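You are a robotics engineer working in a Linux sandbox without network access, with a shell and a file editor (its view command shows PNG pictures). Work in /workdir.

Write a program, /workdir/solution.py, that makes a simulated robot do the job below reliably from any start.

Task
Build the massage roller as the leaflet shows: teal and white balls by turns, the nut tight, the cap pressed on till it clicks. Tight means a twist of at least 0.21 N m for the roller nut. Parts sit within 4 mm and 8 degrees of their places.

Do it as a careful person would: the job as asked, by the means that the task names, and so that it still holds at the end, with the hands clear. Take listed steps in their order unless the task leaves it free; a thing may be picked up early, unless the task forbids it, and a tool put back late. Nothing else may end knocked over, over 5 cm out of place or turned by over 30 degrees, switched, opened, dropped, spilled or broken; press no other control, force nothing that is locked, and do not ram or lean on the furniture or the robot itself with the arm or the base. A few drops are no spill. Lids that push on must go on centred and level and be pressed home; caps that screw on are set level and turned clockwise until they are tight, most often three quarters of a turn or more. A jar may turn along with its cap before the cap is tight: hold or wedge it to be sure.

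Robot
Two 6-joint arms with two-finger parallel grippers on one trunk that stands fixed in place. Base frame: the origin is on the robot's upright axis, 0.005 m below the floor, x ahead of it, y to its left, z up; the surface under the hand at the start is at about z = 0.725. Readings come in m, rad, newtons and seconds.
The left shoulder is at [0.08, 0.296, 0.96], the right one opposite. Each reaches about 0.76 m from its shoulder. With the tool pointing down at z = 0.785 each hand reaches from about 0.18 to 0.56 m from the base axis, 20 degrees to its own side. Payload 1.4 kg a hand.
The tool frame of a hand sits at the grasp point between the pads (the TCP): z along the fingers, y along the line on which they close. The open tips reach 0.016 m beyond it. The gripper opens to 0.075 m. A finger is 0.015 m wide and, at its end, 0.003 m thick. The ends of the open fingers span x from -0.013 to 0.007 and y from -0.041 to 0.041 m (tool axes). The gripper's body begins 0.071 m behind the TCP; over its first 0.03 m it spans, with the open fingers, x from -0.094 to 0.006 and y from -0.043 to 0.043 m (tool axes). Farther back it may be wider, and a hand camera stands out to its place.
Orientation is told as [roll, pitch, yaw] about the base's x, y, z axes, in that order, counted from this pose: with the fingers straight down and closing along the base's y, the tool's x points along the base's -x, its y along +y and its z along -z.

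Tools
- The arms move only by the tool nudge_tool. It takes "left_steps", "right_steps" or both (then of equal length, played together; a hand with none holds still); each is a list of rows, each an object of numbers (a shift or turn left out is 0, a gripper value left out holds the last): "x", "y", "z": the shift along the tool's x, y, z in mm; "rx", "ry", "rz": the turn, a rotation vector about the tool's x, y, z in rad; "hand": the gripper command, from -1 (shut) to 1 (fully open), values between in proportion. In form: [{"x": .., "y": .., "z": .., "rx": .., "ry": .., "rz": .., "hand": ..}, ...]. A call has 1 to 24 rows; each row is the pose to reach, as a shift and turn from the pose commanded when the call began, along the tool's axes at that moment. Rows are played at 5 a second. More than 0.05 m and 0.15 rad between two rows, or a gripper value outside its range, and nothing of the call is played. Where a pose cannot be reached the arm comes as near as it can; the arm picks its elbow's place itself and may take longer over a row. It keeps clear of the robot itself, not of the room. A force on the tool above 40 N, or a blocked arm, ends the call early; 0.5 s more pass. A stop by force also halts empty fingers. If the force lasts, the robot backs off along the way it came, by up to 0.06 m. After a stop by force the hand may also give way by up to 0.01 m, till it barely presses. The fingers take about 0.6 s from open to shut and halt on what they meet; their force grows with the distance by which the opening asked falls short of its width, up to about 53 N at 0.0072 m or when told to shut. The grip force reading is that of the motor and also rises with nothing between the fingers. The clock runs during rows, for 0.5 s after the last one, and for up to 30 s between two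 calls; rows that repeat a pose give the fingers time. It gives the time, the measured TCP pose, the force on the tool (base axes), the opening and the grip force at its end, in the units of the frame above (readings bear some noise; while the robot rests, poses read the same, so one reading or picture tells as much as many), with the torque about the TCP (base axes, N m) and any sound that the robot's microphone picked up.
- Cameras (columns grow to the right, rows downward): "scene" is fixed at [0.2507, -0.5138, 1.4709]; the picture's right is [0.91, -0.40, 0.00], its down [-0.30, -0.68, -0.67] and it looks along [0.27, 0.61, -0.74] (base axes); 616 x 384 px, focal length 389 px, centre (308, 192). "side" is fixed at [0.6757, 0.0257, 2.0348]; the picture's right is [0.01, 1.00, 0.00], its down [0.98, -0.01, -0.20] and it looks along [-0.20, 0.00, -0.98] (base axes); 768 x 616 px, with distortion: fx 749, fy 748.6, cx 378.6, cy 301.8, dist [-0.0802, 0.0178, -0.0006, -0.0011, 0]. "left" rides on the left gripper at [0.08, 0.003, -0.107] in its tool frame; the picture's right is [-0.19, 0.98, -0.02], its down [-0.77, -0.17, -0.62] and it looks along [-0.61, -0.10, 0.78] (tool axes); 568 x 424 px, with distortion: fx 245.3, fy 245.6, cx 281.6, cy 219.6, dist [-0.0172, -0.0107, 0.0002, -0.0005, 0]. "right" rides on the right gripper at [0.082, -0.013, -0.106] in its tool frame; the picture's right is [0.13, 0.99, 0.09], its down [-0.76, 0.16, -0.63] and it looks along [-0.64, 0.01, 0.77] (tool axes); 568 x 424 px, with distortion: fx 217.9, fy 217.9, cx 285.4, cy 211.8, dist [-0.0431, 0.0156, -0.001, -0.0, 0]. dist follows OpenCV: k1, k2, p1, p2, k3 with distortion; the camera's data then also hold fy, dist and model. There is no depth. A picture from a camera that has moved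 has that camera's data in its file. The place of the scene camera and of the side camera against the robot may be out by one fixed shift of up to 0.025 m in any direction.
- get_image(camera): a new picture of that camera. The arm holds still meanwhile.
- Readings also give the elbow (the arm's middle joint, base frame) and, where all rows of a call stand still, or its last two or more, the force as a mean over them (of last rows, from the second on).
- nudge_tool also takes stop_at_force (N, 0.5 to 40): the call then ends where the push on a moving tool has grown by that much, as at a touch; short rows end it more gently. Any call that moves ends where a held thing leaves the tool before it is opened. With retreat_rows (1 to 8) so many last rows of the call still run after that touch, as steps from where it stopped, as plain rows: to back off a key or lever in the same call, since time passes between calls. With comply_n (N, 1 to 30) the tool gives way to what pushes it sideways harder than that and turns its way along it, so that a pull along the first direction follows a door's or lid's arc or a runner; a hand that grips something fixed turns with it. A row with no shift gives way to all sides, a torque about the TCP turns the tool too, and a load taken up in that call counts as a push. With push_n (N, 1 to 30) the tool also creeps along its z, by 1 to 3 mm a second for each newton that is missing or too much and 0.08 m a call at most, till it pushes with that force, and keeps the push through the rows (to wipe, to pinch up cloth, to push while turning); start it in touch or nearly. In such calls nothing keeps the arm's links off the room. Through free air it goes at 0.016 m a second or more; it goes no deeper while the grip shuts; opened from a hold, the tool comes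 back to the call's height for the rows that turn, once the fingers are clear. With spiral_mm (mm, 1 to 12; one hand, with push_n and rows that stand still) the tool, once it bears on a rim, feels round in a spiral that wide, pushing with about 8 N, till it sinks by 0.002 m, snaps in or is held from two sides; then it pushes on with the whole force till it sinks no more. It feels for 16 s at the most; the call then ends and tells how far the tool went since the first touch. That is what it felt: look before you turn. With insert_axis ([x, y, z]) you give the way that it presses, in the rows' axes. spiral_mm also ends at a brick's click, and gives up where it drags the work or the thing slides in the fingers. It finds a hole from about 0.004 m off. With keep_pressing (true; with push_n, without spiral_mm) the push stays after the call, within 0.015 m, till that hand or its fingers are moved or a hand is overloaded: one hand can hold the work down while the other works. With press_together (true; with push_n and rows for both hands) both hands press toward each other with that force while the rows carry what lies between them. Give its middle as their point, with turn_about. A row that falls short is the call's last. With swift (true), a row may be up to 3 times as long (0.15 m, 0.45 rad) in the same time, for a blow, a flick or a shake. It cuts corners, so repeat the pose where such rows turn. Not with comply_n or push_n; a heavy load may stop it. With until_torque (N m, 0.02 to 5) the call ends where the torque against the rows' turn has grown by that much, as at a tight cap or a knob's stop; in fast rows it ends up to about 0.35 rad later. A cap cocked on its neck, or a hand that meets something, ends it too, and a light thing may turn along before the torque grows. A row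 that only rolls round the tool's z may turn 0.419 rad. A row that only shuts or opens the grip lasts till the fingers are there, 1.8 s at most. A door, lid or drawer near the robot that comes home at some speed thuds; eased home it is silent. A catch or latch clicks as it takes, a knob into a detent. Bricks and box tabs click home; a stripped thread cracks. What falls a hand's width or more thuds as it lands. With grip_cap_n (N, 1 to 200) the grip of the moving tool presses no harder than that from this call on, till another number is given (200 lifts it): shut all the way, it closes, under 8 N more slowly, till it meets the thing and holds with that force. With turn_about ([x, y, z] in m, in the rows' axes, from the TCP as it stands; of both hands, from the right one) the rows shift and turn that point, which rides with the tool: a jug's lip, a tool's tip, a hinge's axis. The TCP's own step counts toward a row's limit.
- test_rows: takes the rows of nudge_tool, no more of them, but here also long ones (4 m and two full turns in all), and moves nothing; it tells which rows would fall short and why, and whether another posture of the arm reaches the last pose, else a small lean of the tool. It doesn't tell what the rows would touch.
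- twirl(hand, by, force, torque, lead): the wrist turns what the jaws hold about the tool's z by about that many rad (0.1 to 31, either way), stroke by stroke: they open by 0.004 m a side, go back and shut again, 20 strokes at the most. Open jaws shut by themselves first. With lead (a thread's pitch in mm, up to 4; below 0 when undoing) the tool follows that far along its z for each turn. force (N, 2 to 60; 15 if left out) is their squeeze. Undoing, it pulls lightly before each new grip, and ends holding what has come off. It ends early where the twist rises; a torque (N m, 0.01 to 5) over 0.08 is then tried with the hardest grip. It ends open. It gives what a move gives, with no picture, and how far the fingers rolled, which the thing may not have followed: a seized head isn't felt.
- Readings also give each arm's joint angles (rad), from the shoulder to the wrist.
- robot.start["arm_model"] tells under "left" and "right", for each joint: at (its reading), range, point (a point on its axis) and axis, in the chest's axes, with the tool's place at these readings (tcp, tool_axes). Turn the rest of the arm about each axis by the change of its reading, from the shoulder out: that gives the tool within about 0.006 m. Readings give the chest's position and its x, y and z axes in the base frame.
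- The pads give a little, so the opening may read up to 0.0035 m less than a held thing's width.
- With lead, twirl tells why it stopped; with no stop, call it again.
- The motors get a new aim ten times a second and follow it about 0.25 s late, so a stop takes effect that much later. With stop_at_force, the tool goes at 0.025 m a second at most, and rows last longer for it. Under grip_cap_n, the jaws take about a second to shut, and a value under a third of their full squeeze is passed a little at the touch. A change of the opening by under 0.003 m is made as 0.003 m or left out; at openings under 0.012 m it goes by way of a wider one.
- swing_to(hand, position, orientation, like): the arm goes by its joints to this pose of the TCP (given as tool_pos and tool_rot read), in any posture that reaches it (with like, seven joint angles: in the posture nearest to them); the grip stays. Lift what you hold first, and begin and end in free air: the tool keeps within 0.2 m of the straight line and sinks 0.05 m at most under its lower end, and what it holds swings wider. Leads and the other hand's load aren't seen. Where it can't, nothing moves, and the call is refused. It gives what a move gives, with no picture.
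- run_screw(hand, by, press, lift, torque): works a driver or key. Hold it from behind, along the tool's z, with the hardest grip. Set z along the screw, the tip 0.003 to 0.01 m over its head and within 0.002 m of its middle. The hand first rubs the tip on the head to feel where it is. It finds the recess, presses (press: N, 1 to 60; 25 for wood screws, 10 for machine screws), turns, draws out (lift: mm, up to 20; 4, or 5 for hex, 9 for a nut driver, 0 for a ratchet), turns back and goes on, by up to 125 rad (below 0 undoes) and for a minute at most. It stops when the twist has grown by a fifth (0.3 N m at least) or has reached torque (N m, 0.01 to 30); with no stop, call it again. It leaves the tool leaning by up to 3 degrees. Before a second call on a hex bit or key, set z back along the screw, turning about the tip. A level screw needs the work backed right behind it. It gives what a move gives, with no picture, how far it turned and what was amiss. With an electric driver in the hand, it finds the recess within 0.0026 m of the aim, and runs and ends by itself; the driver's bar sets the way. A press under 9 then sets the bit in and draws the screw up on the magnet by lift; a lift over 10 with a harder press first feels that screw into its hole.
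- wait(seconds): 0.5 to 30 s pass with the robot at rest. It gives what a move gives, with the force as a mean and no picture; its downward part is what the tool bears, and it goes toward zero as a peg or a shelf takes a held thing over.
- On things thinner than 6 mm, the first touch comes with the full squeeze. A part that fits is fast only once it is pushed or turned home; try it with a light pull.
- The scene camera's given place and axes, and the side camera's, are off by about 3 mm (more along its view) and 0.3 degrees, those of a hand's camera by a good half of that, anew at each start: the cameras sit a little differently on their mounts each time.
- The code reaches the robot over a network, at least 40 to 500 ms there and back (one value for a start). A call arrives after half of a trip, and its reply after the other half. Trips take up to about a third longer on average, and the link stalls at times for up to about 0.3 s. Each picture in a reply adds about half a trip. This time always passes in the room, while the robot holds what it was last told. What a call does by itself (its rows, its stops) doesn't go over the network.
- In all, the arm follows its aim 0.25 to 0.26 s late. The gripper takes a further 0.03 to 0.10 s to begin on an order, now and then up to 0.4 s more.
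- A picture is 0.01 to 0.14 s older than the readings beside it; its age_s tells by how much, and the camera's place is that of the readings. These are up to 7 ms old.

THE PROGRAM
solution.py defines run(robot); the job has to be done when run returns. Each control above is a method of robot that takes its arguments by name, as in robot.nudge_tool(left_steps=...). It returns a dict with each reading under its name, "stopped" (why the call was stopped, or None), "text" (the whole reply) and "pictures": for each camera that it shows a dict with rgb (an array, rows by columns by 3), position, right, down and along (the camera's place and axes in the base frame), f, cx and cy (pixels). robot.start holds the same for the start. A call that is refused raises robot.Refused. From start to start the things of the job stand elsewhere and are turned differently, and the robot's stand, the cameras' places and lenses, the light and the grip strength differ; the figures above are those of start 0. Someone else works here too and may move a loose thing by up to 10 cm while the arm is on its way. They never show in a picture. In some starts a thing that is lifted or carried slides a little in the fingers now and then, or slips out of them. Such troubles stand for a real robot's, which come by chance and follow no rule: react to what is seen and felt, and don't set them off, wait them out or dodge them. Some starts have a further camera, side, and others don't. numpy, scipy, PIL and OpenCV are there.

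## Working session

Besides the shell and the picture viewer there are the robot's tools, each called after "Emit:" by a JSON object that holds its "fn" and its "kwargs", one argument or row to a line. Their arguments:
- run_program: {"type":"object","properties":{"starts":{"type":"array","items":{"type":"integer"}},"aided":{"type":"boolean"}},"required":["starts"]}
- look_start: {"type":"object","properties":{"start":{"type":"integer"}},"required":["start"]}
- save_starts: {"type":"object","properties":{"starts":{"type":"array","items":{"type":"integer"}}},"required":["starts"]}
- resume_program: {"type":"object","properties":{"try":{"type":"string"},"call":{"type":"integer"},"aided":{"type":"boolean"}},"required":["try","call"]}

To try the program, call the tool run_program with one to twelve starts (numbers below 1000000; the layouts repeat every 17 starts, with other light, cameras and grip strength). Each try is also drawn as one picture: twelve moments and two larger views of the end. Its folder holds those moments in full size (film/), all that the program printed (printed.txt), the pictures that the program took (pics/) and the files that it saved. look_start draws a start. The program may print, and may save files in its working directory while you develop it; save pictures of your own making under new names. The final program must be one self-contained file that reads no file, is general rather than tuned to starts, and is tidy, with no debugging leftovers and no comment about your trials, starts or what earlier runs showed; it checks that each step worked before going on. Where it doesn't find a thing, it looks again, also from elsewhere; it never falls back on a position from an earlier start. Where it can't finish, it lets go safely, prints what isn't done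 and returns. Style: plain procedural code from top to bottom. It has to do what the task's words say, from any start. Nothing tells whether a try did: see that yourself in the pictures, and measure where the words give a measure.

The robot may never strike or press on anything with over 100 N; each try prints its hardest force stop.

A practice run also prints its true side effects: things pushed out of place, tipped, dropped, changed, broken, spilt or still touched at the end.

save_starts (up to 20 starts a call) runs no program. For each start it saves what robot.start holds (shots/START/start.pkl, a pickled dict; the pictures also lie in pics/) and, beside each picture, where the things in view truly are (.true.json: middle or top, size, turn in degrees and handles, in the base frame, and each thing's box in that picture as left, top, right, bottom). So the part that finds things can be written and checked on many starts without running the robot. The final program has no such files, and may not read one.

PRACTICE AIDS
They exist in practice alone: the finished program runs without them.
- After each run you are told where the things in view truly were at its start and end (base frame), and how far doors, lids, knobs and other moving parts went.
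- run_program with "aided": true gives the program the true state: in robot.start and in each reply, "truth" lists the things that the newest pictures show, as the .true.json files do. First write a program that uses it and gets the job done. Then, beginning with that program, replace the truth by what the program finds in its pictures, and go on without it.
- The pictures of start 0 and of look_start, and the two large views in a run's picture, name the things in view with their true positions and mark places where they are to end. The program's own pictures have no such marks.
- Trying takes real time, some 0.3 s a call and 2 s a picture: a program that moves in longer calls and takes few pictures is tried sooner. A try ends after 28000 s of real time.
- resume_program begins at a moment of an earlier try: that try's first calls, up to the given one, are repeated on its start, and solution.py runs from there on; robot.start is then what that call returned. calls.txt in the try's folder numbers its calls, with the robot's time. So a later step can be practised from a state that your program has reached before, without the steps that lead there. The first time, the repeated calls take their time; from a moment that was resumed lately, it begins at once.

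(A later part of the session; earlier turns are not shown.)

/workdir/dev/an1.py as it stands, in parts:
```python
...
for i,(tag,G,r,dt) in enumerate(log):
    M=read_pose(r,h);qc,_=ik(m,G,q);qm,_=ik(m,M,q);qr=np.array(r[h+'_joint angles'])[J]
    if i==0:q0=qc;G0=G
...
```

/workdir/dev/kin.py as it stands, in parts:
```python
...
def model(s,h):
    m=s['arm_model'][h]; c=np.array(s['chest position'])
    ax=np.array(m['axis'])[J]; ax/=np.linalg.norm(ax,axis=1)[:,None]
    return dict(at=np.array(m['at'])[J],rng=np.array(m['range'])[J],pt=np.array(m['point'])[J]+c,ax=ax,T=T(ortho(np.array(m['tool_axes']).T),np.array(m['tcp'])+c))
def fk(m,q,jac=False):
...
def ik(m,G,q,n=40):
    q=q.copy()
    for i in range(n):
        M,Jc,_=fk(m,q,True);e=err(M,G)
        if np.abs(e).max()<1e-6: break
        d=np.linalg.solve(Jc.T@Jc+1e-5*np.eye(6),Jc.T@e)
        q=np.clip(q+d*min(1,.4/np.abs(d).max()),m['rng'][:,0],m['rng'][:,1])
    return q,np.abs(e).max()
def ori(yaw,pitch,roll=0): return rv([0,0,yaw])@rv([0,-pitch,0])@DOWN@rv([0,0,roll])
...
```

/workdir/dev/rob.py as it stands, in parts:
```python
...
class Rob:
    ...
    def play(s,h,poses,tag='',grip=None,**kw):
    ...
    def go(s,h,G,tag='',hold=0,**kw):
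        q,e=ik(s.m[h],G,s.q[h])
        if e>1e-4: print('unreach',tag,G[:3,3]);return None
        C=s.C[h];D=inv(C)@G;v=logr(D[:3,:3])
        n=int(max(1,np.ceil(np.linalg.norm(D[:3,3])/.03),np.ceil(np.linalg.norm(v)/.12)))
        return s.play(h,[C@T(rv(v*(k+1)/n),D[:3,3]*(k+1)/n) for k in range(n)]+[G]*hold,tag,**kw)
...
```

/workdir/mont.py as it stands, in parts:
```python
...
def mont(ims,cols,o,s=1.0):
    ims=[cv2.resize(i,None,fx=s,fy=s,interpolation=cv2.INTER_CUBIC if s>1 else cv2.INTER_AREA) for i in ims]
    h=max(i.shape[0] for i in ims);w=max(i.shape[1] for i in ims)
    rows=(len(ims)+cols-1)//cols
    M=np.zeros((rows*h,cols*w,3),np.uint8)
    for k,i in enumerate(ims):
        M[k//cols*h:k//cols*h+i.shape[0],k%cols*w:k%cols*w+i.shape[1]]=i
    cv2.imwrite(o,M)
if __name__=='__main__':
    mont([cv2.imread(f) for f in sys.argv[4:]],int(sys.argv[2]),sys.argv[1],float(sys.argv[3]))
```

View /workdir/v/a.png

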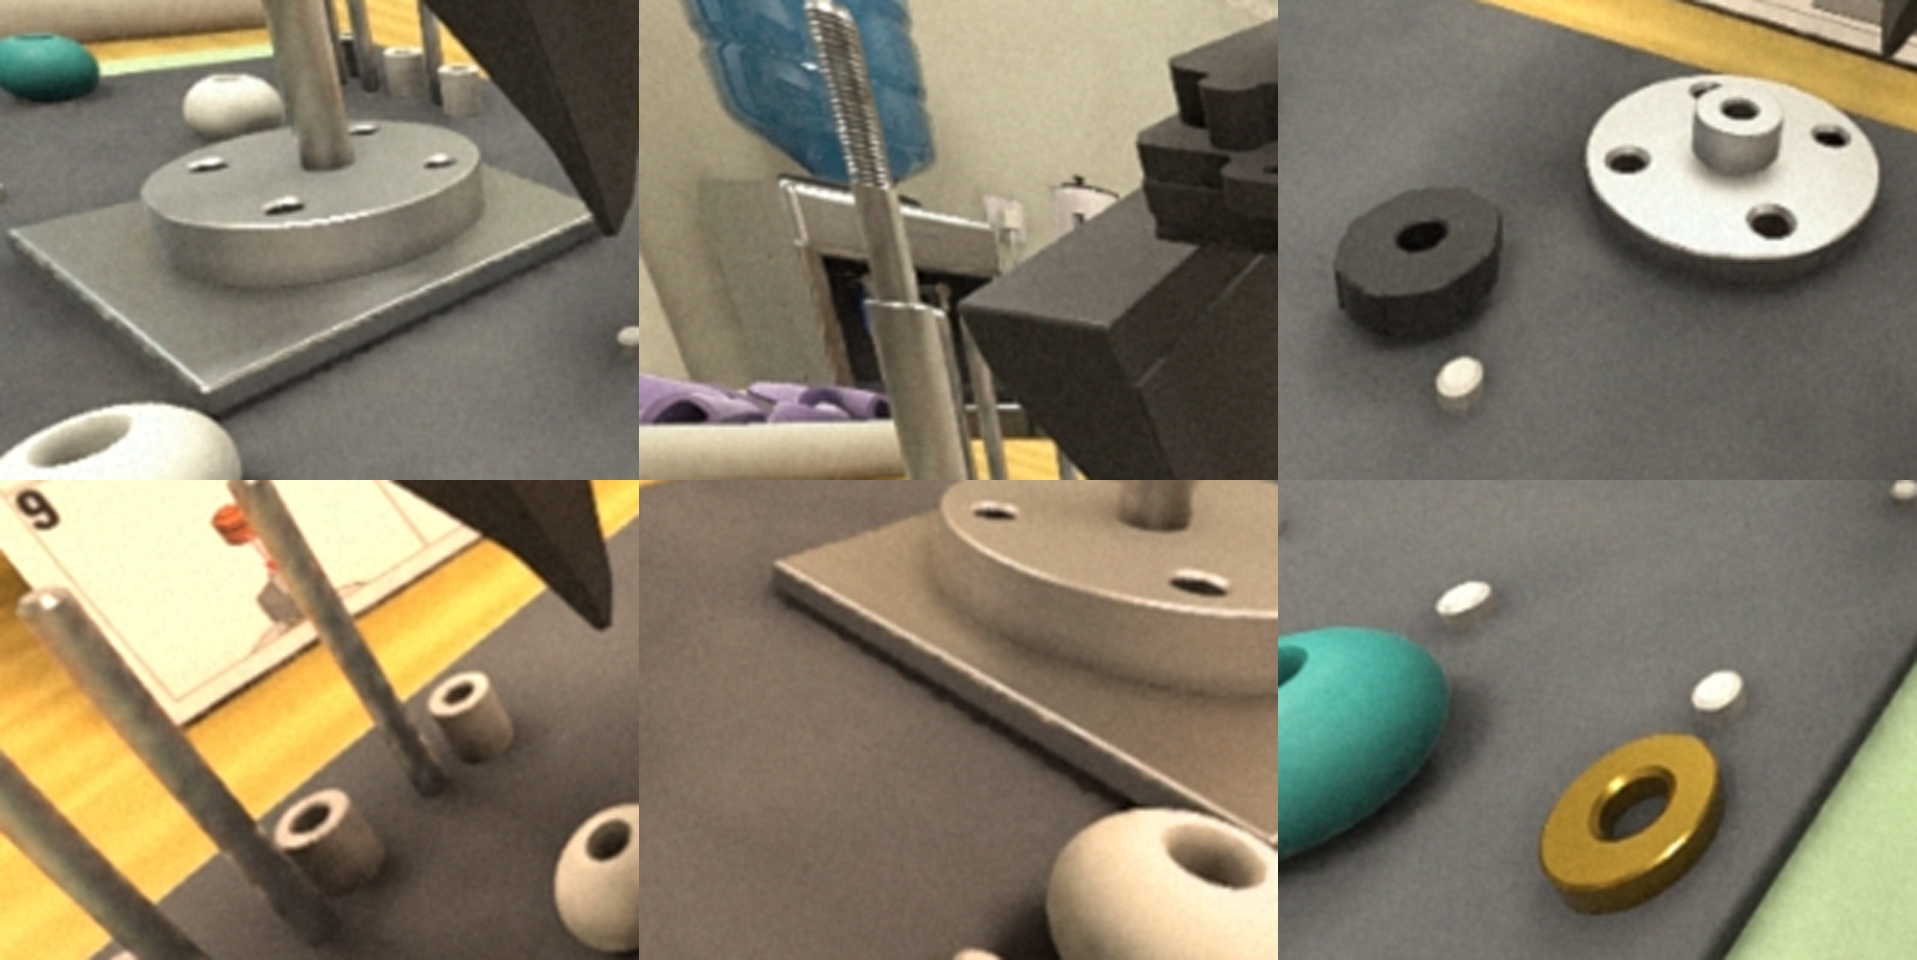

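```bash
cd /workdir; mkdir -p src
cat > src/10_geom.py <<'E'


# ---------------------------------------------------------------- geometry

UP = np.array([0.0, 0.0, 1.0])
FINGERS_DOWN = np.diag([-1.0, 1.0, -1.0])


def vec(*values):
    return np.array(values, float)


def norm(v):
    return np.linalg.norm(v, axis=-1)


def unit(v):
    v = np.asarray(v, float)
    return v / np.maximum(np.linalg.norm(v, axis=-1, keepdims=True), 1e-12)


def rot(v):
    return cv2.Rodrigues(np.asarray(v, float))[0]


def rotvec(R):
    return Rotation.from_matrix(R).as_rotvec()


def pose(R, p):
    T = np.eye(4)
    T[:3, :3], T[:3, 3] = R, p
    return T


def inverse(T):
    return pose(T[:3, :3].T, -T[:3, :3].T @ T[:3, 3])


def apply(T, points):
    return np.asarray(points, float) @ T[:3, :3].T + T[:3, 3]


def shifted(T, shift):
    return pose(T[:3, :3], T[:3, 3] + shift)


def changed(T, change):
    """The pose after a shift and a turn about its own origin (six numbers, outer axes)."""
    return pose(rot(change[3:]) @ T[:3, :3], T[:3, 3] + change[:3])


def difference(A, B):
    """The change that takes pose A to pose B."""
    return np.r_[B[:3, 3] - A[:3, 3], rotvec(B[:3, :3] @ A[:3, :3].T)]


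def from_axes(axes, metres):
    u, _, v = np.linalg.svd(np.array(axes, float).T)
    return pose(u @ v, 1000 * np.array(metres, float))


def wrap(angle, period=2 * np.pi):
    return (angle + period / 2) % period - period / 2


def across(axis):
    """Two unit vectors square to the axis and to each other."""
    a = unit(np.cross(vec(0, 1, 0) if abs(axis[1]) < 0.9 else vec(1, 0, 0), axis))
    return a, np.cross(axis, a)


def circle(centre, axis, radius, count):
    a, b = across(axis)
    t = np.arange(count)[:, None] * 2 * np.pi / count
    return centre + radius * (np.cos(t) * a + np.sin(t) * b)


def slopes(function, x, steps):
    """A function's value and its Jacobian by finite differences."""
    value = function(x)
    return value, np.array([(function(x + d) - value) / d.sum() for d in np.diag(steps)]).T
E
cat > dev/trk.py <<'E'
import numpy as np,cv2,pickle,sys
from scipy.spatial.transform import Rotation
exec(open('/workdir/src/10_geom.py').read())
def make_view(p):
    rgb=np.asarray(p['rgb'],np.float32)
    return dict(rgb=rgb,grey=rgb@np.float32([.3,.5,.2]),f=vec(p['f'],p.get('fy',p['f'])),c=vec(p['cx'],p['cy']),dist=np.array(p.get('dist',np.zeros(5)),float),
       read=from_axes([p['right'],p['down'],p['along']],p['position']))
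def project(view,points,T=None):
    T=view['T'] if T is None else T
    q=(np.asarray(points,float)-T[:3,3])@T[:3,:3]
    z=np.maximum(q[...,2],1e-3); x,y=q[...,0]/z,q[...,1]/z
    k1,k2,p1,p2,_=view['dist']; r=np.minimum(x*x+y*y,4.0); k=1+r*(k1+r*k2)
    xc,yc=np.clip(x,-2,2),np.clip(y,-2,2)
    return np.stack([x*k+2*p1*xc*yc+p2*(r+2*xc*xc),y*k+p1*(r+2*yc*yc)+2*p2*xc*yc],-1)*view['f']+view['c']
def rays(view,px,T=None):
    T=view['T'] if T is None else T
    x=cv2.undistortPoints(((np.asarray(px,float)-view['c'])/view['f']).reshape(-1,1,2),np.eye(3),view['dist'])[:,0]
    return unit(np.c_[x,np.ones(len(x))]@T[:3,:3].T)
def on_level(view,px,z,T=None):
    T=view['T'] if T is None else T
    d=rays(view,px,T); return T[:3,3]+d*((z-T[2,3])/np.minimum(d[:,2],-1e-3))[:,None]
def sample(im,px):
    px=np.asarray(px,np.float32); m=np.clip(px,-9,9999).reshape(px.shape[0],-1,2)
    return cv2.remap(im,m,None,cv2.INTER_LINEAR,borderMode=cv2.BORDER_REPLICATE).reshape(px.shape[:-1]+im.shape[2:])
def inside(view,px,m=3):
    h,w=view['grey'].shape; return (px[...,0]>m)&(px[...,1]>m)&(px[...,0]<w-1-m)&(px[...,1]<h-1-m)
def spots(view):
    g=cv2.GaussianBlur(view['grey'],(0,0),.7)
    bg=cv2.medianBlur(np.uint8(g),31).astype(np.float32); d=g-bg
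    pk=(g>=cv2.dilate(g,np.ones((7,7))))&(d>20)&(d>.25*bg)&(bg<175)
    out=[]
    for y,x in zip(*np.nonzero(pk)):
        r=20;y0,x0=max(y-r,0),max(x-r,0);w=g[y0:y+r+1,x0:x+r+1]-bg[y,x];top=d[y,x]
        lab=cv2.connectedComponents(np.uint8(w>.3*top))[1];m=lab==lab[y-y0,x-x0]
        if m[0].any() or m[-1].any() or m[:,0].any() or m[:,-1].any() or w[m].max()>top+1e-3: continue
        m8=np.uint8(m);ring=(cv2.dilate(m8,np.ones((7,7)))>0)&~(cv2.dilate(m8,np.ones((3,3)))>0)
        if w[ring].std()>.16*top: continue
        M=cv2.moments(np.clip(w/top-.5,0,.3).astype(np.float32)*m)
        out.append([x0+M['m10']/M['m00'],y0+M['m01']/M['m00'],(m&(w>.5*top)).sum()])
    return np.array(out).reshape(-1,3)
P0=dict(bx0=-164,bx1=145,by0=-250,by1=250,cx0=-164,cy0=-250,cy1=250,th=8,mx0=-235,mx1=155,my0=-311,my1=311,ph=4,px0=-110,px1=-48,px2=15,py0=105,py1=165,py2=225,pyo=0,
   sx=100.5,sy=90,sd=45,sh=20,sr=8.5,s=55,sz=6,bias=0,dcx=0,dcy=0)
def pegs(P): return np.array([(P['px%d'%i],s*P['py%d'%j]+P['pyo'],P['ph']) for s in(-1,1) for i in range(3 if s<0 else 2) for j in range(3)],float)
def outline(P,eye):
    """points, tangents (outward is to the right of the tangent seen from above), kind"""
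    A=[];D=[];K=[]
    def line(a,b,n,k):
        a,b=vec(*a),vec(*b);t=(np.arange(n)[:,None]+1)/(n+1);A.append(a+t*(b-a));D.append(np.tile(unit(b-a),(n,1)));K.append(np.full(n,k))
    x0,x1,y0,y1=P['bx0'],P['bx1'],P['by0'],P['by1'];th=-P['th']
    line((x1,y0,0),(x1,y1,0),100,0)
    line((x0,y1,0),(x0,y0,0),100,1) if eye[0]>-164 else line((P['cx0'],y1,th),(P['cx0'],y0,th),100,4)
    line((x1,y1,0),(x0,y1,0),70,2) if eye[1]<250 else line((x1,P['cy1'],th),(x0,P['cy1'],th),70,5)
    line((x0,y0,0),(x1,y0,0),70,3) if eye[1]>-250 else line((x0,P['cy0'],th),(x1,P['cy0'],th),70,6)
    x0,x1,y0,y1=P['mx0'],P['mx1'],P['my0'],P['my1']
    line((x0,y1,th),(x0,y0,th),70,7);line((x1,y1,th),(x0,y1,th),60,8);line((x0,y0,th),(x1,y0,th),60,9)
    s,z=P['s'],P['sz']
    for k,n in enumerate([(1,0),(0,1),(-1,0),(0,-1)]):
        n=vec(*n,0);t=np.cross(UP,n)
        if n@eye<55: line(s*(n-t)+z*UP,s*(n+t)+z*UP,24,10+k)
    for i in range(4):
        c=vec(P['sx'],P['sy']+i*P['sd'],P['sh']);n=circle(0,UP,1,16);n=n[n@unit((vec(100,90+45*i,0)-eye)*[1,1,0])>-.1]
        A.append(c+n*P['sr']);D.append(np.cross(UP,n));K.append(np.full(len(n),14))
    return np.vstack(A),np.vstack(D),np.concatenate(K)
def measure(view,P,R):
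    eye=view['T'][:3,3].copy();A,D,K=outline(P,eye)
    u=project(view,A);t=unit(project(view,A+D*.1)-u);n=np.c_[-t[:,1],t[:,0]]
    ok=inside(view,u,5)
    # hidden by the base's drum
    for z in (6,13,20):
        hit=A+(eye-A)*((z-A[:,2])/(eye[2]-A[:,2]))[:,None];ok&=norm(hit[:,:2])>43
    s=np.arange(-R-3,R+3.01,.5);pr=sample(view['rgb'],u[:,None]+s[None,:,None]*n[:,None])
    for o in(-1,1):pr=pr+sample(view['rgb'],(u+o*t)[:,None]+s[None,:,None]*n[:,None])
    pr/=3;g=pr@np.float32([.3,.5,.2]);mat=(K>=7)&(K<=9)
    sig=np.where(mat[:,None],(pr[...,0]-pr[...,1])*2+(pr[...,1]-pr[...,2])*.7,g*np.where(K<7,1,-1)[:,None])
    d=sig[:,4:]+sig[:,3:-1]-sig[:,1:-3]-sig[:,:-4];i=np.argmax(d[:,4:-4],1)+4;r=np.arange(len(u))
    a,b,c=d[r,i-1],d[r,i],d[r,i+1];off=s[i+2]+.25*(a-c)/np.minimum(a-2*b+c,-1e-6)
    step=sig[r,i+8]-sig[r,i-4];lo=np.minimum(g[r,i+8],g[r,i-4])
    ok&=(b>=a)&(b>=c)&(step>18)&(b>.6*step)
    ok&=np.where(mat,lo>view['dark']*1.1,(lo>view['dark']*.6)&(lo<view['dark']*1.5))
    return dict(eye=eye,idx=np.nonzero(ok)[0],u=(u+off[:,None]*n)[ok],n=n[ok],K=K[ok],A=A[ok])
def match_pegs(view,P,R):
    G=pegs(P);u=project(view,G);S=view['spots']
    if not len(S): return np.zeros(0,int),np.zeros((0,2))
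    a=project(view,G+[4,0,0])-u;b=project(view,G+[0,4,0])-u;area=np.pi*np.abs(a[:,0]*b[:,1]-a[:,1]*b[:,0])
    d=norm(u[:,None]-S[None,:,:2])+1e3*((S[None,:,2]<.5*area[:,None])|(S[None,:,2]>2*area[:,None]+14));j=d.argmin(1);ok=d.min(1)<R
    return np.nonzero(ok)[0],S[j[ok],:2]
SIG=np.array([.4]*4+[.7]*3+[.8]*3+[.5]*4+[.6])
POL=np.array([1]*7+[0]*3+[-1]*5)
def resid(view,P,T,E,G):
    A=E['A'] if P is None else outline(P,E['eye'])[0][E['idx']]
    Q=P or view['P'];dc=vec(Q['dcx'],Q['dcy'])
    return np.r_[(((project(view,A,T)+dc-E['u'])*E['n']).sum(1)-Q['bias']*POL[E['K']])/SIG[E['K']],((project(view,pegs(Q)[G[0]],T)+dc-G[1])/.15).ravel()]
def track(view,P,T0,Rs=(12,8,5,3,2,2),prior=(20,.08)):
    view['T']=T0.copy();view['P']=P;W=np.diag(1/np.repeat(prior,3)**2)
    for R in Rs:
        u=project(view,np.mgrid[-150:140:20,-240:241:20,0:1].reshape(3,-1).T);u=u[inside(view,u)]
        view['dark']=np.percentile(sample(view['grey'],u),60) if len(u) else 100
        E=measure(view,P,R);G=match_pegs(view,P,R*1.3)
        sg=np.r_[SIG[E['K']],np.full(2*len(G[0]),.15)]
        if len(sg)<6:return 0
        for it in range(3):
            T=view['T'];r,Jc=slopes(lambda x:resid(view,None,changed(T,x),E,G),np.zeros(6),[.01]*3+[1e-4]*3)
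            w=1/(1+(r*sg/(R*.25))**2)**2;H=Jc.T@(Jc*w[:,None])+W
            view['T']=changed(T,-np.linalg.solve(H,Jc.T@(w*r)+W@difference(T0,T)))
    view.update(E=E,G=G,cov=np.linalg.inv(H),res=r*sg)
    n=len(E['K']);return (np.abs(r*sg)[:n]<.7).sum()+8*(np.abs(r*sg)[n:]<.7).sum()
def draw(view,P,s=2):
    im=cv2.resize(np.uint8(view['rgb'][...,::-1]),None,fx=s,fy=s,interpolation=cv2.INTER_CUBIC)
    def dot(u,c,r=1):
        for x in u[inside(view,u)]:cv2.circle(im,tuple(np.int32((x+.5)*s*16-8)),r*16,c,1,cv2.LINE_AA,4)
    dot(project(view,outline(P,view['T'][:3,3])[0]),(255,0,0));dot(project(view,pegs(P)),(255,0,0),8)
    n=len(view['E']['K']);g=np.abs(view['res'][:n])<.7
    dot(view['E']['u'][g],(0,255,0));dot(view['E']['u'][~g],(0,0,255));dot(view['spots'][:,:2],(0,255,255),4);dot(view['G'][1],(0,0,255),1)
    return cv2.rotate(im,cv2.ROTATE_180)
E
cat > dev/t1.py <<'E'
from trk import *
import time
sys.path.insert(0,'/workdir');from mont import mont
np.set_printoptions(precision=1,suppress=True,linewidth=200)
s,log,pics=pickle.load(open('runs/004_start0/log.pkl','rb'))
B=pose(rot([0,0,-.0775]),[516.5,47.8,733])
rng=np.random.default_rng(0);V=[];corr={}
for tag,c,p,r,q in pics:
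    if tag or c not in('left','right'):continue
    t=time.time();v=make_view(p);v['spots']=spots(v);T0=inverse(B)@v['read'];v['hand']=c;v['r']=r;v['qc']=q[c]
    best=(0,None)
    for k in range(5 if c in corr else 60):
        T=changed(T0@corr[c],np.r_[0,0,0,rng.normal(size=3)*.02*(k>0)]) if c in corr else changed(T0,np.r_[rng.normal(size=3)*10,rng.normal(size=3)*.05])
        sc=track(v,P0,T)
        if sc>best[0]:best=(sc,v['T'])
    sc=track(v,P0,best[1],(3,2,2));corr[c]=inverse(T0)@v['T'];V.append(v)
    print(len(V)-1,c,sc,len(v['G'][0]),difference(T0,v['T'])*[1,1,1,57.3,57.3,57.3],'%.2f'%np.median(np.abs(v['res'])),'%.1f'%(time.time()-t))
pickle.dump(V,open('/tmp/V0.pkl','wb'))
mont([draw(V[i],P0) for i in(0,3,8,10,22,33)],3,'v/a.png',.56)
E
export OMP_NUM_THREADS=1; python3 dev/t1.py
```

```text
0 left 346 10 [ 1.  10.6 -0.2  0.4  0.6 -2.4] 0.42 2.0
1 left 275 6 [ 0.5 12.3 -1.1  1.1  0.8 -1.9] 0.22 0.2
2 left 185 2 [ 1.  13.   0.4  1.4  0.9 -1.9] 0.16 0.2
3 left 126 0 [-4.1 16.  -4.8  1.4 -0.1 -2.8] 0.08 0.2
4 left 141 2 [ 2.8  9.2  0.   1.   1.  -2.1] 0.25 0.2
5 left 250 6 [ 3.2 10.7 -1.7  1.3  0.5 -2.2] 0.19 0.2
6 left 209 6 [ 3.4 12.8 -1.3  1.9  0.4 -2.1] 0.15 0.2
7 left 179 5 [ 2.9 13.9 -1.3  2.1  0.4 -1.8] 0.25 0.2
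8 left 216 5 [ 1.8 13.5 -2.8  2.   0.3 -1.9] 0.34 0.2
9 left 299 9 [ 0.8 14.1 -1.1  2.   0.2 -1.9] 0.33 0.2
10 left 287 8 [ 0.9 14.3 -0.9  2.1  0.3 -1.9] 0.29 0.2
11 left 329 6 [ 1.2  9.1 -0.9  1.5  0.2 -2.1] 0.25 0.2
12 left 252 5 [ 3.   8.8  0.7  1.5  0.4 -2.1] 0.12 0.2
13 left 346 9 [-0.  13.1 -2.3  1.7  0.4 -2. ] 0.39 0.2
14 left 30 0 [-1.6 12.7 -3.8  2.8  0.6 -1.6] 0.04 0.2
15 left 26 0 [ 0.6  7.7 -4.1  3.5  0.9 -1.2] 0.02 0.2
16 left 426 11 [-0.3 11.4 -1.5  1.2  0.6 -2.3] 0.36 0.2
17 left 288 6 [ 4.3 13.3  1.4  0.7  1.1 -1.9] 0.31 0.2
18 left 254 7 [ 8.5 11.9  1.8  1.2  1.4 -2.1] 0.22 0.2
19 left 299 5 [ 6.2 10.2 -0.3 -0.1  1.4 -2.3] 0.24 0.2
20 left 238 4 [-1.3 10.6 -5.1 -0.7  0.2 -2.4] 0.26 0.2
21 right 368 10 [-18.1  12.8 -12.1   2.5  -5.   -3.5] 0.15 1.8
22 right 245 6 [-13.6  14.   -6.4   3.1  -4.4  -2.7] 0.12 0.2
23 right 126 4 [-10.6  12.9  -6.1   2.9  -4.6  -2.7] 0.11 0.2
24 right 245 7 [-14.7  13.3  -6.3   3.5  -3.8  -2.8] 0.23 0.2
25 right 188 5 [-12.8  11.4  -3.6   3.6  -3.3  -2.6] 0.09 0.2
26 right 155 2 [-12.   12.6  -2.1   3.6  -3.6  -2.3] 0.09 0.2
27 right 161 2 [-13.2  13.7  -3.3   3.6  -3.7  -2.3] 0.08 0.2
28 right 199 6 [-14.1  10.8  -2.7   3.   -3.4  -2.3] 0.09 0.2
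29 right 228 7 [-15.2  12.3 -12.4   2.7  -4.5  -3.5] 0.27 0.2
30 right 242 9 [-14.   12.1 -11.1   2.8  -4.4  -3.5] 0.31 0.2
31 right 223 8 [-16.3  14.2  -7.7   3.9  -2.7  -2.8] 0.25 0.2
32 right 192 5 [-15.9  13.7  -5.5   4.2  -2.5  -2.5] 0.23 0.2
33 right 224 4 [-16.8  14.3  -6.3   4.2  -2.5  -2.5] 0.27 0.2
34 right 227 4 [-10.8  11.   -4.1   4.6  -1.5  -2.3] 0.13 0.2
35 right 276 4 [-19.6  11.8  -3.3   3.3  -2.2  -2.4] 0.16 0.2
36 right 248 4 [-18.5  10.7  -1.8   3.3  -2.2  -2.4] 0.13 0.2
37 right 341 10 [-18.4  13.6 -10.8   3.1  -3.6  -3.5] 0.47 0.2
38 right 337 6 [-15.2  13.6 -10.2   2.8  -4.   -3.4] 0.18 0.2
39 right 295 9 [-13.6  14.4 -10.5   3.4  -3.7  -3.4] 0.54 0.2
40 right 243 5 [-12.2   7.3 -10.2  -0.2  -5.7  -3.4] 0.12 0.2
```

View /workdir/v/a.png

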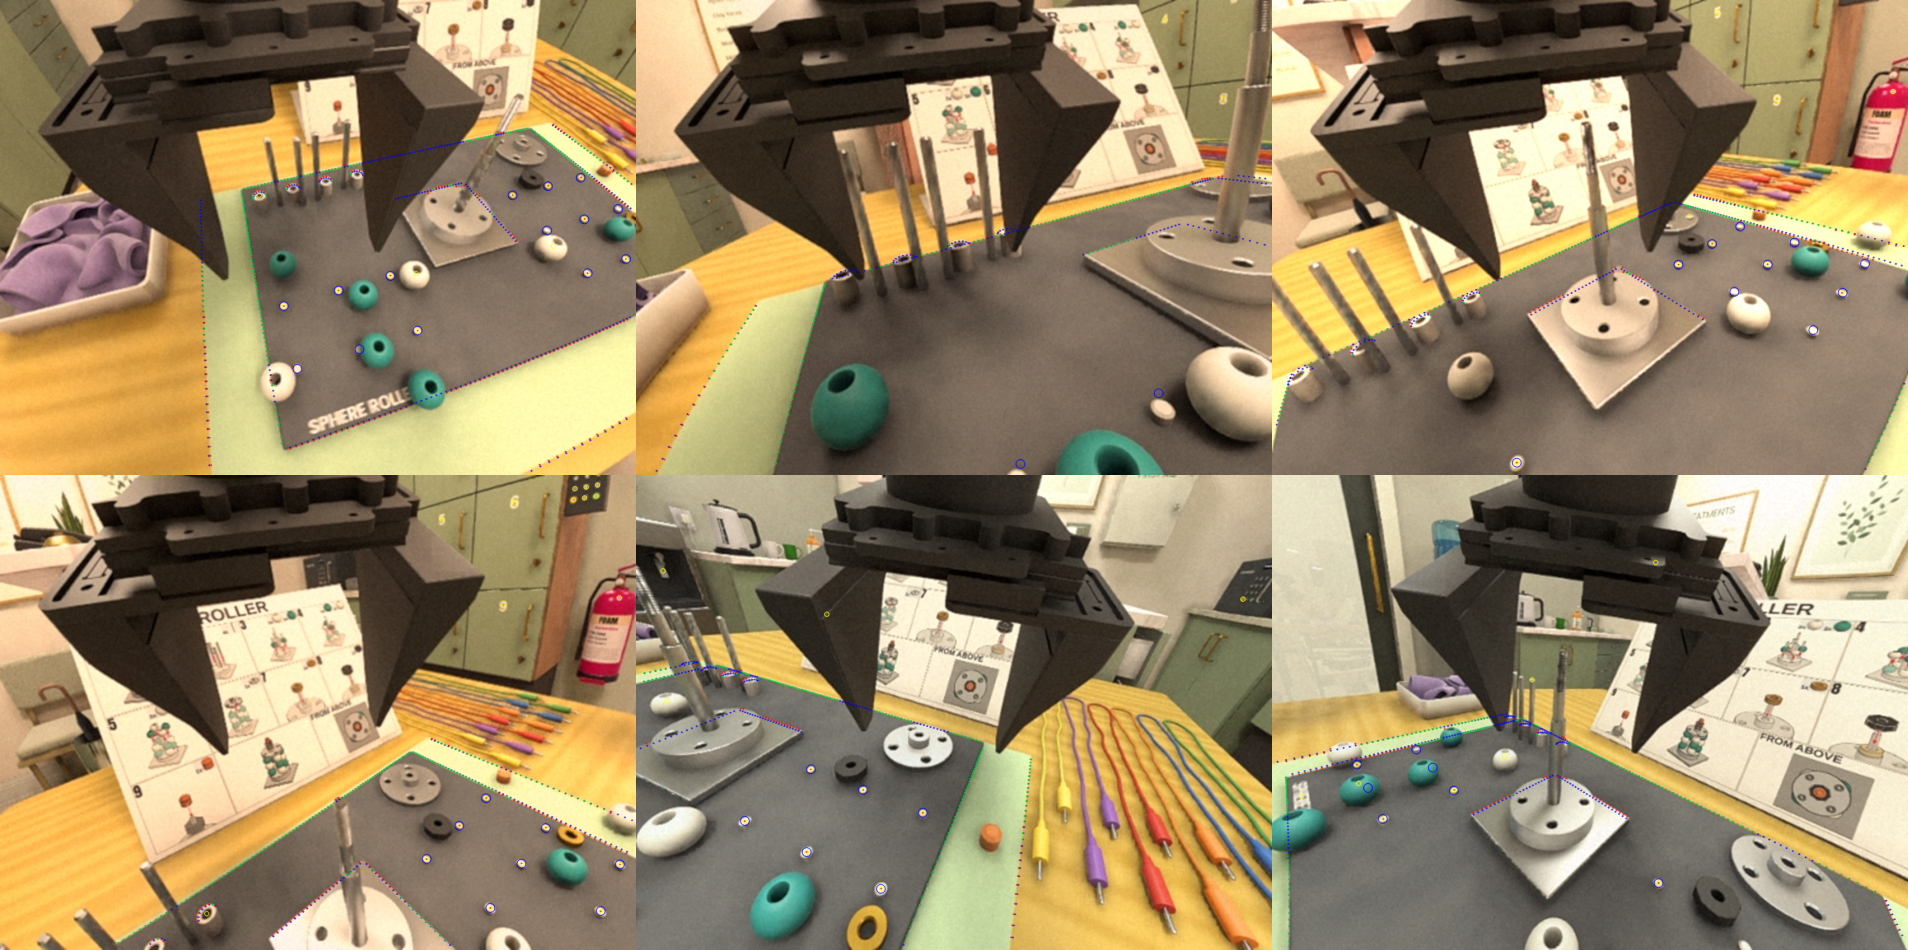

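```bash
cd /workdir; cat > dev/ba.py <<'E'
from trk import *
def ba(V,P,free,Rs=(4,3,2,2,2)):
    P=dict(P)
    for R in Rs:
        for v in V:
            v['E']=measure(v,P,R);v['G']=match_pegs(v,P,R*2.5)
        for it in range(3):
            S=np.eye(len(free))*1e-2;b=np.zeros(len(free));st=[]
            for v in V:
                def f(x):
                    Q=dict(P)
                    for k,d in zip(free,x[6:]):Q[k]+=d
                    return resid(v,Q,changed(v['T'],x[:6]),v['E'],v['G'])
                r,Jc=slopes(f,np.zeros(6+len(free)),[.01]*3+[1e-4]*3+[.01]*len(free))
                sg=np.r_[SIG[v['E']['K']],np.full(2*len(v['G'][0]),.15)];v['res']=r*sg
                w=1/(1+(r*sg/(R*.3))**2)**2;H=Jc.T@(Jc*w[:,None]);g=Jc.T@(w*r)
                A=np.linalg.inv(H[:6,:6]+np.diag([1e-2]*3+[100]*3));S+=H[6:,6:]-H[6:,:6]@A@H[:6,6:];b+=g[6:]-H[6:,:6]@A@g[:6];st.append((A,H[:6,6:],g[:6]))
            d=-np.linalg.solve(S,b)
            for k,x in zip(free,d):P[k]+=x
            for v,(A,C,g) in zip(V,st):v['T']=changed(v['T'],-A@(g+C@d));v['cov']=A
    print({k:round(float(P[k]),2) for k in P})
    K=np.concatenate([np.r_[v['E']['K'],np.full(2*len(v['G'][0]),15)] for v in V]);r=np.concatenate([v['res'] for v in V])
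    print([(k,int((K==k).sum()),round(float(np.median(np.abs(r[K==k]))*1.48),2)) for k in range(16) if (K==k).any()])
    return P
if __name__=='__main__':
    V=pickle.load(open('/tmp/V0.pkl','rb'));V=[v for v in V if len(v['res'])>60]
    free=[k for k in P0 if k not in('by0','by1','dcx','dcy')]
    P=ba(V,P0,free,(5,4,4,3,2,2))
    P=ba(V,P,free+['dcx','dcy'],(2,2))
    for h in('left','right'):ba([dict(v) for v in V if v['hand']==h],P,['bias','dcx','dcy'],(2,))
    pickle.dump((V,P),open('/tmp/V0b.pkl','wb'))
E
export OMP_NUM_THREADS=1; time python3 dev/ba.py
```

```text
{'bx0': -164.86, 'bx1': 144.67, 'by0': -250.0, 'by1': 250.0, 'cx0': -164.94, 'cy0': -250.08, 'cy1': 250.03, 'th': 6.57, 'mx0': -235.19, 'mx1': 160.87, 'my0': -310.11, 'my1': 310.14, 'ph': 5.91, 'px0': -110.11, 'px1': -47.98, 'px2': 14.59, 'py0': 105.16, 'py1': 165.22, 'py2': 225.21, 'pyo': -0.22, 'sx': 100.03, 'sy': 90.11, 'sd': 45.04, 'sh': 23.31, 'sr': 8.1, 's': 54.24, 'sz': 10.37, 'bias': 0.0, 'dcx': 0.0, 'dcy': 0.0}
[(0, 2262, 0.1), (1, 459, 0.09), (2, 880, 0.1), (3, 1004, 0.13), (4, 714, 0.13), (5, 56, 0.22), (6, 301, 0.19), (7, 434, 0.19), (8, 709, 0.2), (9, 927, 0.3), (10, 562, 0.25), (11, 137, 0.27), (12, 48, 0.16), (13, 174, 0.7), (14, 381, 0.25), (15, 458, 0.17)]
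{'bx0': -164.99, 'bx1': 144.83, 'by0': -250.0, 'by1': 250.0, 'cx0': -165.13, 'cy0': -250.15, 'cy1': 250.1, 'th': 6.76, 'mx0': -235.31, 'mx1': 161.93, 'my0': -310.17, 'my1': 310.08, 'ph': 5.76, 'px0': -110.16, 'px1': -48.0, 'px2': 14.57, 'py0': 105.12, 'py1': 165.18, 'py2': 225.19, 'pyo': -0.16, 'sx': 100.11, 'sy': 90.08, 'sd': 45.02, 'sh': 23.17, 'sr': 7.9, 's': 54.16, 'sz': 10.15, 'bias': 0.12, 'dcx': -0.5, 'dcy': -0.68}
[(0, 2267, 0.11), (1, 460, 0.09), (2, 898, 0.11), (3, 1019, 0.12), (4, 712, 0.15), (5, 54, 0.31), (6, 301, 0.14), (7, 432, 0.24), (8, 721, 0.19), (9, 925, 0.3), (10, 575, 0.29), (11, 145, 0.27), (12, 48, 0.15), (13, 178, 0.65), (14, 398, 0.22), (15, 458, 0.17)]
{'bx0': -164.99, 'bx1': 144.83, 'by0': -250.0, 'by1': 250.0, 'cx0': -165.13, 'cy0': -250.15, 'cy1': 250.1, 'th': 6.76, 'mx0': -235.31, 'mx1': 161.93, 'my0': -310.17, 'my1': 310.08, 'ph': 5.76, 'px0': -110.16, 'px1': -48.0, 'px2': 14.57, 'py0': 105.12, 'py1': 165.18, 'py2': 225.19, 'pyo': -0.16, 'sx': 100.11, 'sy': 90.08, 'sd': 45.02, 'sh': 23.17, 'sr': 7.9, 's': 54.16, 'sz': 10.15, 'bias': 0.15, 'dcx': -0.46, 'dcy': -0.69}
[(0, 1102, 0.12), (1, 203, 0.09), (2, 335, 0.12), (3, 766, 0.14), (4, 483, 0.12), (5, 55, 0.33), (7, 267, 0.2), (8, 292, 0.15), (9, 534, 0.4), (10, 284, 0.32), (13, 178, 0.64), (14, 217, 0.18), (15, 224, 0.16)]
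{'bx0': -164.99, 'bx1': 144.83, 'by0': -250.0, 'by1': 250.0, 'cx0': -165.13, 'cy0': -250.15, 'cy1': 250.1, 'th': 6.76, 'mx0': -235.31, 'mx1': 161.93, 'my0': -310.17, 'my1': 310.08, 'ph': 5.76, 'px0': -110.16, 'px1': -48.0, 'px2': 14.57, 'py0': 105.12, 'py1': 165.18, 'py2': 225.19, 'pyo': -0.16, 'sx': 100.11, 'sy': 90.08, 'sd': 45.02, 'sh': 23.17, 'sr': 7.9, 's': 54.16, 'sz': 10.15, 'bias': 0.08, 'dcx': -0.48, 'dcy': -0.67}
[(0, 1161, 0.1), (1, 258, 0.08), (2, 566, 0.11), (3, 254, 0.08), (4, 229, 0.2), (6, 301, 0.14), (7, 165, 0.3), (8, 430, 0.22), (9, 393, 0.2), (10, 288, 0.23), (11, 144, 0.24), (12, 48, 0.15), (14, 182, 0.32), (15, 234, 0.18)]
real	0m19.809s
user	0m19.276s
sys	0m0.468s
```

```bash
cd /workdir; cat > src/20_kin.py <<'E'


# ---------------------------------------------------------------- the arms' kinematics

JOINTS = [0, 1, 3, 4, 5, 6]                        # the seven readings include one dummy
LINK_MASS = np.array([1.3, 0.9, 0.45, 0.4, 0.6])   # kg, rough: only shapes the sag model


def read_pose(reply, hand):
    R = Rotation.from_euler("xyz", reply[hand + "_tool_rot"]).as_matrix() @ FINGERS_DOWN
    return pose(R, 1000 * np.array(reply[hand + "_tool_pos"]))


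def chain(arm, q):
    """Tool pose, joint axes and joint points at these joint angles (base frame)."""
    R, t, axes, points = np.eye(3), np.zeros(3), [], []
    for axis, point, angle in zip(arm["axes"], arm["points"], q - arm["at"]):
        axes.append(R @ axis)
        points.append(R @ point + t)
        R = R @ rot(axis * angle)
        t = points[-1] - R @ point
    return pose(R, t) @ arm["tool"], np.array(axes), np.array(points)


def forward(arm, q):
    return chain(arm, q)[0]


def jacobian(arm, q):
    T, axes, points = chain(arm, q)
    return np.vstack([np.cross(axes, T[:3, 3] - points).T, axes.T])


def joints_for(arm, goal, q):
    """Joint angles near q at which the tool reads as goal; None if there are none."""
    scale = np.repeat([1e-3, 1.0], 3)
    for _ in range(25):
        T, axes, points = chain(arm, q)
        miss = difference(T, goal) * scale
        if np.abs(miss).max() < 2e-6:
            return q
        J = np.vstack([np.cross(axes, T[:3, 3] - points).T * 1e-3, axes.T])
        step = np.linalg.solve(J.T @ J + 1e-6 * np.eye(6), J.T @ miss)
        q = np.clip(q + step * min(1.0, 0.5 / max(np.abs(step).max(), 1e-9)), *arm["range"].T)
    return None


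def weight_torques(arm, q):
    """The torque of the arm's own weight about each joint, N m."""
    T, axes, points = chain(arm, q)
    centres = np.vstack([(points[1:-1] + points[2:]) / 2, apply(T, vec(-40, 0, -95))])
    return np.array([np.cross(LINK_MASS[max(j - 1, 0):] @ (centres[max(j - 1, 0):] - points[j]), -0.00981 * UP) @ axes[j]
                     for j in range(6)])
E
cat > dev/t2.py <<'E'
from trk import *
exec(open('/workdir/src/20_kin.py').read())
from scipy.optimize import least_squares
np.set_printoptions(precision=2,suppress=True,linewidth=200)
s=pickle.load(open('runs/004_start0/log.pkl','rb'))[0]
V,P=pickle.load(open('/tmp/V0b.pkl','rb'))
for h in('left','right'):
    m=s['arm_model'][h];c=np.array(s['chest position'])
    arm=dict(at=np.array(m['at'])[JOINTS],range=np.array(m['range'])[JOINTS],points=1000*(np.array(m['point'])[JOINTS]+c),axes=unit(np.array(m['axis'])[JOINTS]),tool=from_axes(m['tool_axes'],m['tcp']+c))
    W=[v for v in V if v['hand']==h]
    X=inverse(read_pose(W[0]['r'],h))@W[0]['read']
    for v in W:
        v['q']=joints_for(arm,v['read']@inverse(X),v['qc']);v['tau']=weight_torques(arm,v['q']);v['dq']=v['q']-v['qc']
    print(np.std([v['q']-np.array(v['r'][h+'_joint angles'])[JOINTS] for v in W],0)*1e3)
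    B=inverse(pose(rot([0,0,-.0775]),[516.5,47.8,733]))
    def pred(x,v):
        q=v['q']+x[12:18]+x[18:24]*v['tau']+x[24:30]*np.tanh(v['dq']/.002)+x[30:36]*(v['q']-W[0]['q'])+x[36:42]*np.tanh(v['tau']/.1)
        return changed(B,x[:6])@forward(arm,q)@changed(X,x[6:12])
    for name,on in [('off',[0,0,0,0]),('sag',[1,0,0,0]),('sag+dir',[1,1,0,0]),('sag+scale',[1,0,1,0]),('sag+play',[1,0,0,1]),('all',[1,1,1,1])]:
        sg=np.r_[[3]*3,[.002,.002,.01],[1.5]*3,[.003]*3,[.04]*6,np.repeat(np.array(on)*.02+1e-7,6)]
        f=lambda y:np.r_[np.concatenate([np.linalg.cholesky(np.linalg.inv(v['cov']*4+np.diag([.01]*3+[1e-7]*3))).T@difference(pred(y*sg,v),v['T']) for v in W]),y]
        o=least_squares(f,np.zeros(42),loss='soft_l1',f_scale=2,max_nfev=15);x=o.x*sg
        e=np.array([difference(pred(x,v)@inverse(X),v['T']@inverse(X)) for v in W])*[1,1,1,1e3,1e3,1e3]
        print(h,name,'%.0f'%o.cost,e.std(0),np.abs(e).max(0))
        if name in('all',):print((x*np.r_[[1,1,1,1e3,1e3,1e3]*2,[1e3]*30]).reshape(-1,6))
E
export OMP_NUM_THREADS=1; time python3 dev/t2.py
```

```text
[0.76 0.87 0.94 0.92 0.56 0.78]
left off 351 [0.5  1.03 0.75 1.6  4.15 1.94] [ 1.01  2.21  2.52  4.48 11.82  4.08]
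left sag 502 [1.08 1.23 0.69 2.93 3.26 2.15] [ 2.63  2.55  2.37  7.09 13.34  5.62]
left sag+dir 569 [1.32 1.16 1.39 3.12 3.62 1.76] [4.19 2.83 4.95 6.66 9.34 4.55]
left sag+scale 427 [0.84 1.02 0.64 3.01 2.89 2.1 ] [ 2.11  2.16  2.    6.82 12.42  5.82]
left sag+play 427 [0.82 1.09 0.66 3.21 2.42 2.06] [ 2.19  2.19  2.12  7.02 10.31  5.85]
left all 374 [0.96 0.89 0.9  2.89 3.06 1.68] [ 1.92  2.3   3.54  6.08 11.94  4.04]
[[  1.58   2.57   0.08  -0.65   0.36  -3.75]
 [ -0.38   0.29  -0.     0.42   0.01   0.12]
 [ -8.1    7.26  -3.31  17.7    7.07 -46.99]
 [ -0.     0.08  -1.64   8.34  -0.3   -0.  ]
 [  2.12   0.55  -0.25  -1.7    0.87   2.28]
 [ -2.56  -2.25  -3.4   -5.24   1.03   3.56]
 [ -0.     1.82  -0.83   8.22  -2.22  -0.03]]
[0.59 0.86 0.94 0.99 0.61 0.69]
right off 667 [1.13 1.16 0.87 3.72 3.92 2.33] [ 2.73  2.98  2.39  7.64 14.41  4.68]
right sag 1263 [1.15 1.86 1.52 4.3  4.6  2.49] [ 3.36  4.6   4.49  7.61 26.46  7.06]
right sag+dir 3038 [1.25 2.23 1.79 4.88 4.83 5.27] [ 8.09  6.14  7.88 20.43 52.87 10.57]
right sag+scale 1072 [1.15 1.43 1.45 3.28 3.43 3.54] [ 3.64  3.85  4.01  5.26 20.37  7.4 ]
right sag+play 803 [1.14 1.68 1.48 4.53 3.64 2.72] [2.43 4.15 5.37 9.85 9.23 6.65]
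right all 2049 [1.04 1.58 1.46 2.74 4.06 2.51] [ 7.01  3.93  4.44  5.76 35.46  7.68]
[[ -1.88   0.6   -0.42  -0.13  -0.75  -4.97]
 [  0.35   0.28   0.03  -0.07  -0.21   0.2 ]
 [  9.99 -10.6    4.72 -38.72 -19.58  63.24]
 [ -0.    -0.81   3.43  -3.99   0.33  -0.  ]
 [  1.26   0.55   0.24   2.19   2.36  -0.13]
 [  4.62   4.29  -3.5    2.7   -1.04   0.77]
 [  0.    -2.65   1.18  -9.27   2.34  -0.03]]
real	0m17.138s
user	0m16.962s
sys	0m0.152s
```

```bash
cd /workdir; sed -i "s/o=least_squares(f,np.zeros(42),loss='soft_l1',f_scale=2,max_nfev=15)/o=least_squares(f,np.zeros(42),method='lm')/" dev/t2.py; export OMP_NUM_THREADS=1; time python3 dev/t2.py
```

```text
[0.76 0.87 0.94 0.92 0.56 0.78]
left off 624 [0.57 0.96 0.81 1.49 4.15 1.95] [ 1.15  1.75  2.61  3.57 11.05  4.05]
left sag 457 [0.46 0.84 0.66 1.59 1.71 1.95] [1.23 1.56 1.4  4.23 4.45 4.38]
left sag+dir 160 [0.26 0.39 0.42 0.95 1.24 1.12] [0.55 0.9  1.58 2.39 3.25 2.71]
left sag+scale 426 [0.4  0.81 0.64 1.51 1.49 1.71] [1.31 1.4  1.33 4.6  4.07 3.79]
left sag+play 427 [0.45 0.85 0.63 1.82 1.78 1.94] [1.12 1.66 1.36 5.93 5.02 4.51]
left all 125 [0.23 0.35 0.38 1.16 0.95 0.92] [0.5  0.78 1.44 4.04 1.94 2.67]
[[  9.99  11.01  -7.02   3.26 -12.4  -26.36]
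 [ -3.54  -0.03   1.38   2.35  -4.93   0.19]
 [-23.69 -30.58  14.96  17.71   4.38 -38.49]
 [  0.     3.79  -3.11   4.9   16.86   0.37]
 [  2.4    1.24   0.14   0.36   1.28   1.07]
 [ -0.7  -14.83   0.11  -2.7  -39.43   4.49]
 [  0.    -7.66   3.75  22.38  -9.15   3.73]]
[0.59 0.86 0.94 0.99 0.61 0.69]
right off 882 [1.07 0.95 0.45 2.32 3.64 2.2 ] [2.79 1.47 1.29 4.28 6.58 4.36]
right sag 582 [0.88 0.94 0.57 1.31 2.03 2.1 ] [2.28 2.73 1.67 3.13 4.25 4.79]
right sag+dir 278 [0.67 0.47 0.48 1.18 1.62 1.17] [2.1  1.3  1.47 2.55 4.59 1.99]
right sag+scale 491 [0.77 0.73 0.5  1.09 1.69 1.81] [2.41 1.56 1.18 2.52 2.69 3.51]
right sag+play 578 [0.88 0.94 0.57 1.29 2.01 2.09] [2.26 2.7  1.7  3.2  4.22 4.72]
right all 265 [0.63 0.48 0.5  1.16 1.5  1.16] [2.14 1.38 1.33 2.22 3.38 1.89]
[[ -4.26  -3.57  -0.81  -5.92 -11.9  -16.49]
 [ -1.52   1.88   3.56   3.27   0.87  -0.56]
 [ 10.19  -9.09  -5.02 -81.29 -27.36  55.09]
 [  0.     0.68   4.16   0.34   9.58   0.03]
 [  2.08   0.43   0.39   0.25  -1.13   0.08]
 [ -0.12  -1.99  -2.26  -8.73 -28.62   0.25]
 [  0.    -2.24  -1.25   0.51  -2.91   0.42]]
real	0m14.291s
user	0m13.967s
sys	0m0.252s
```

```bash
cd /workdir; cat > solution.py <<'E'
import sys
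sys.path.insert(0,'/workdir/dev')
from rob import *
def run(robot):
    R=Rob(robot);h='left';m=R.m[h];out=[];t0=time.time()
    R.go('right',T(ori(-.3,0),[.3,-.4,.97]))
    R.go(h,T(ori(0,.5),[.45,.35,.97]));R.go(h,T(ori(.3,.5),[.56,.48,.9]),hold=8)
    db=np.array([8,20,20,14,8,8])*1e-3;rng=np.random.default_rng(0)
    qm=lambda:ik(m,read_pose(R.r,h),R.q[h])[0]
    q00=qm()
    for grp in([3,4,5],[0,1],[2]):
        for k in range(30):
            q=qm();u=np.zeros(6);u[grp]=(db*rng.uniform(.8,2.0,6)*(1 if (k//5)%2 else -1))[grp]
            R.play(h,[fk(m,q+u)]*7);out.append((grp,u,qm()-q,R.r[h+'_mean force'],R.r[h+'_moment'],q+u))
    pickle.dump((m,out),open('log.pkl','wb'));print(t0%1000,time.time()-t0)
E
```

```text
(no output)
```

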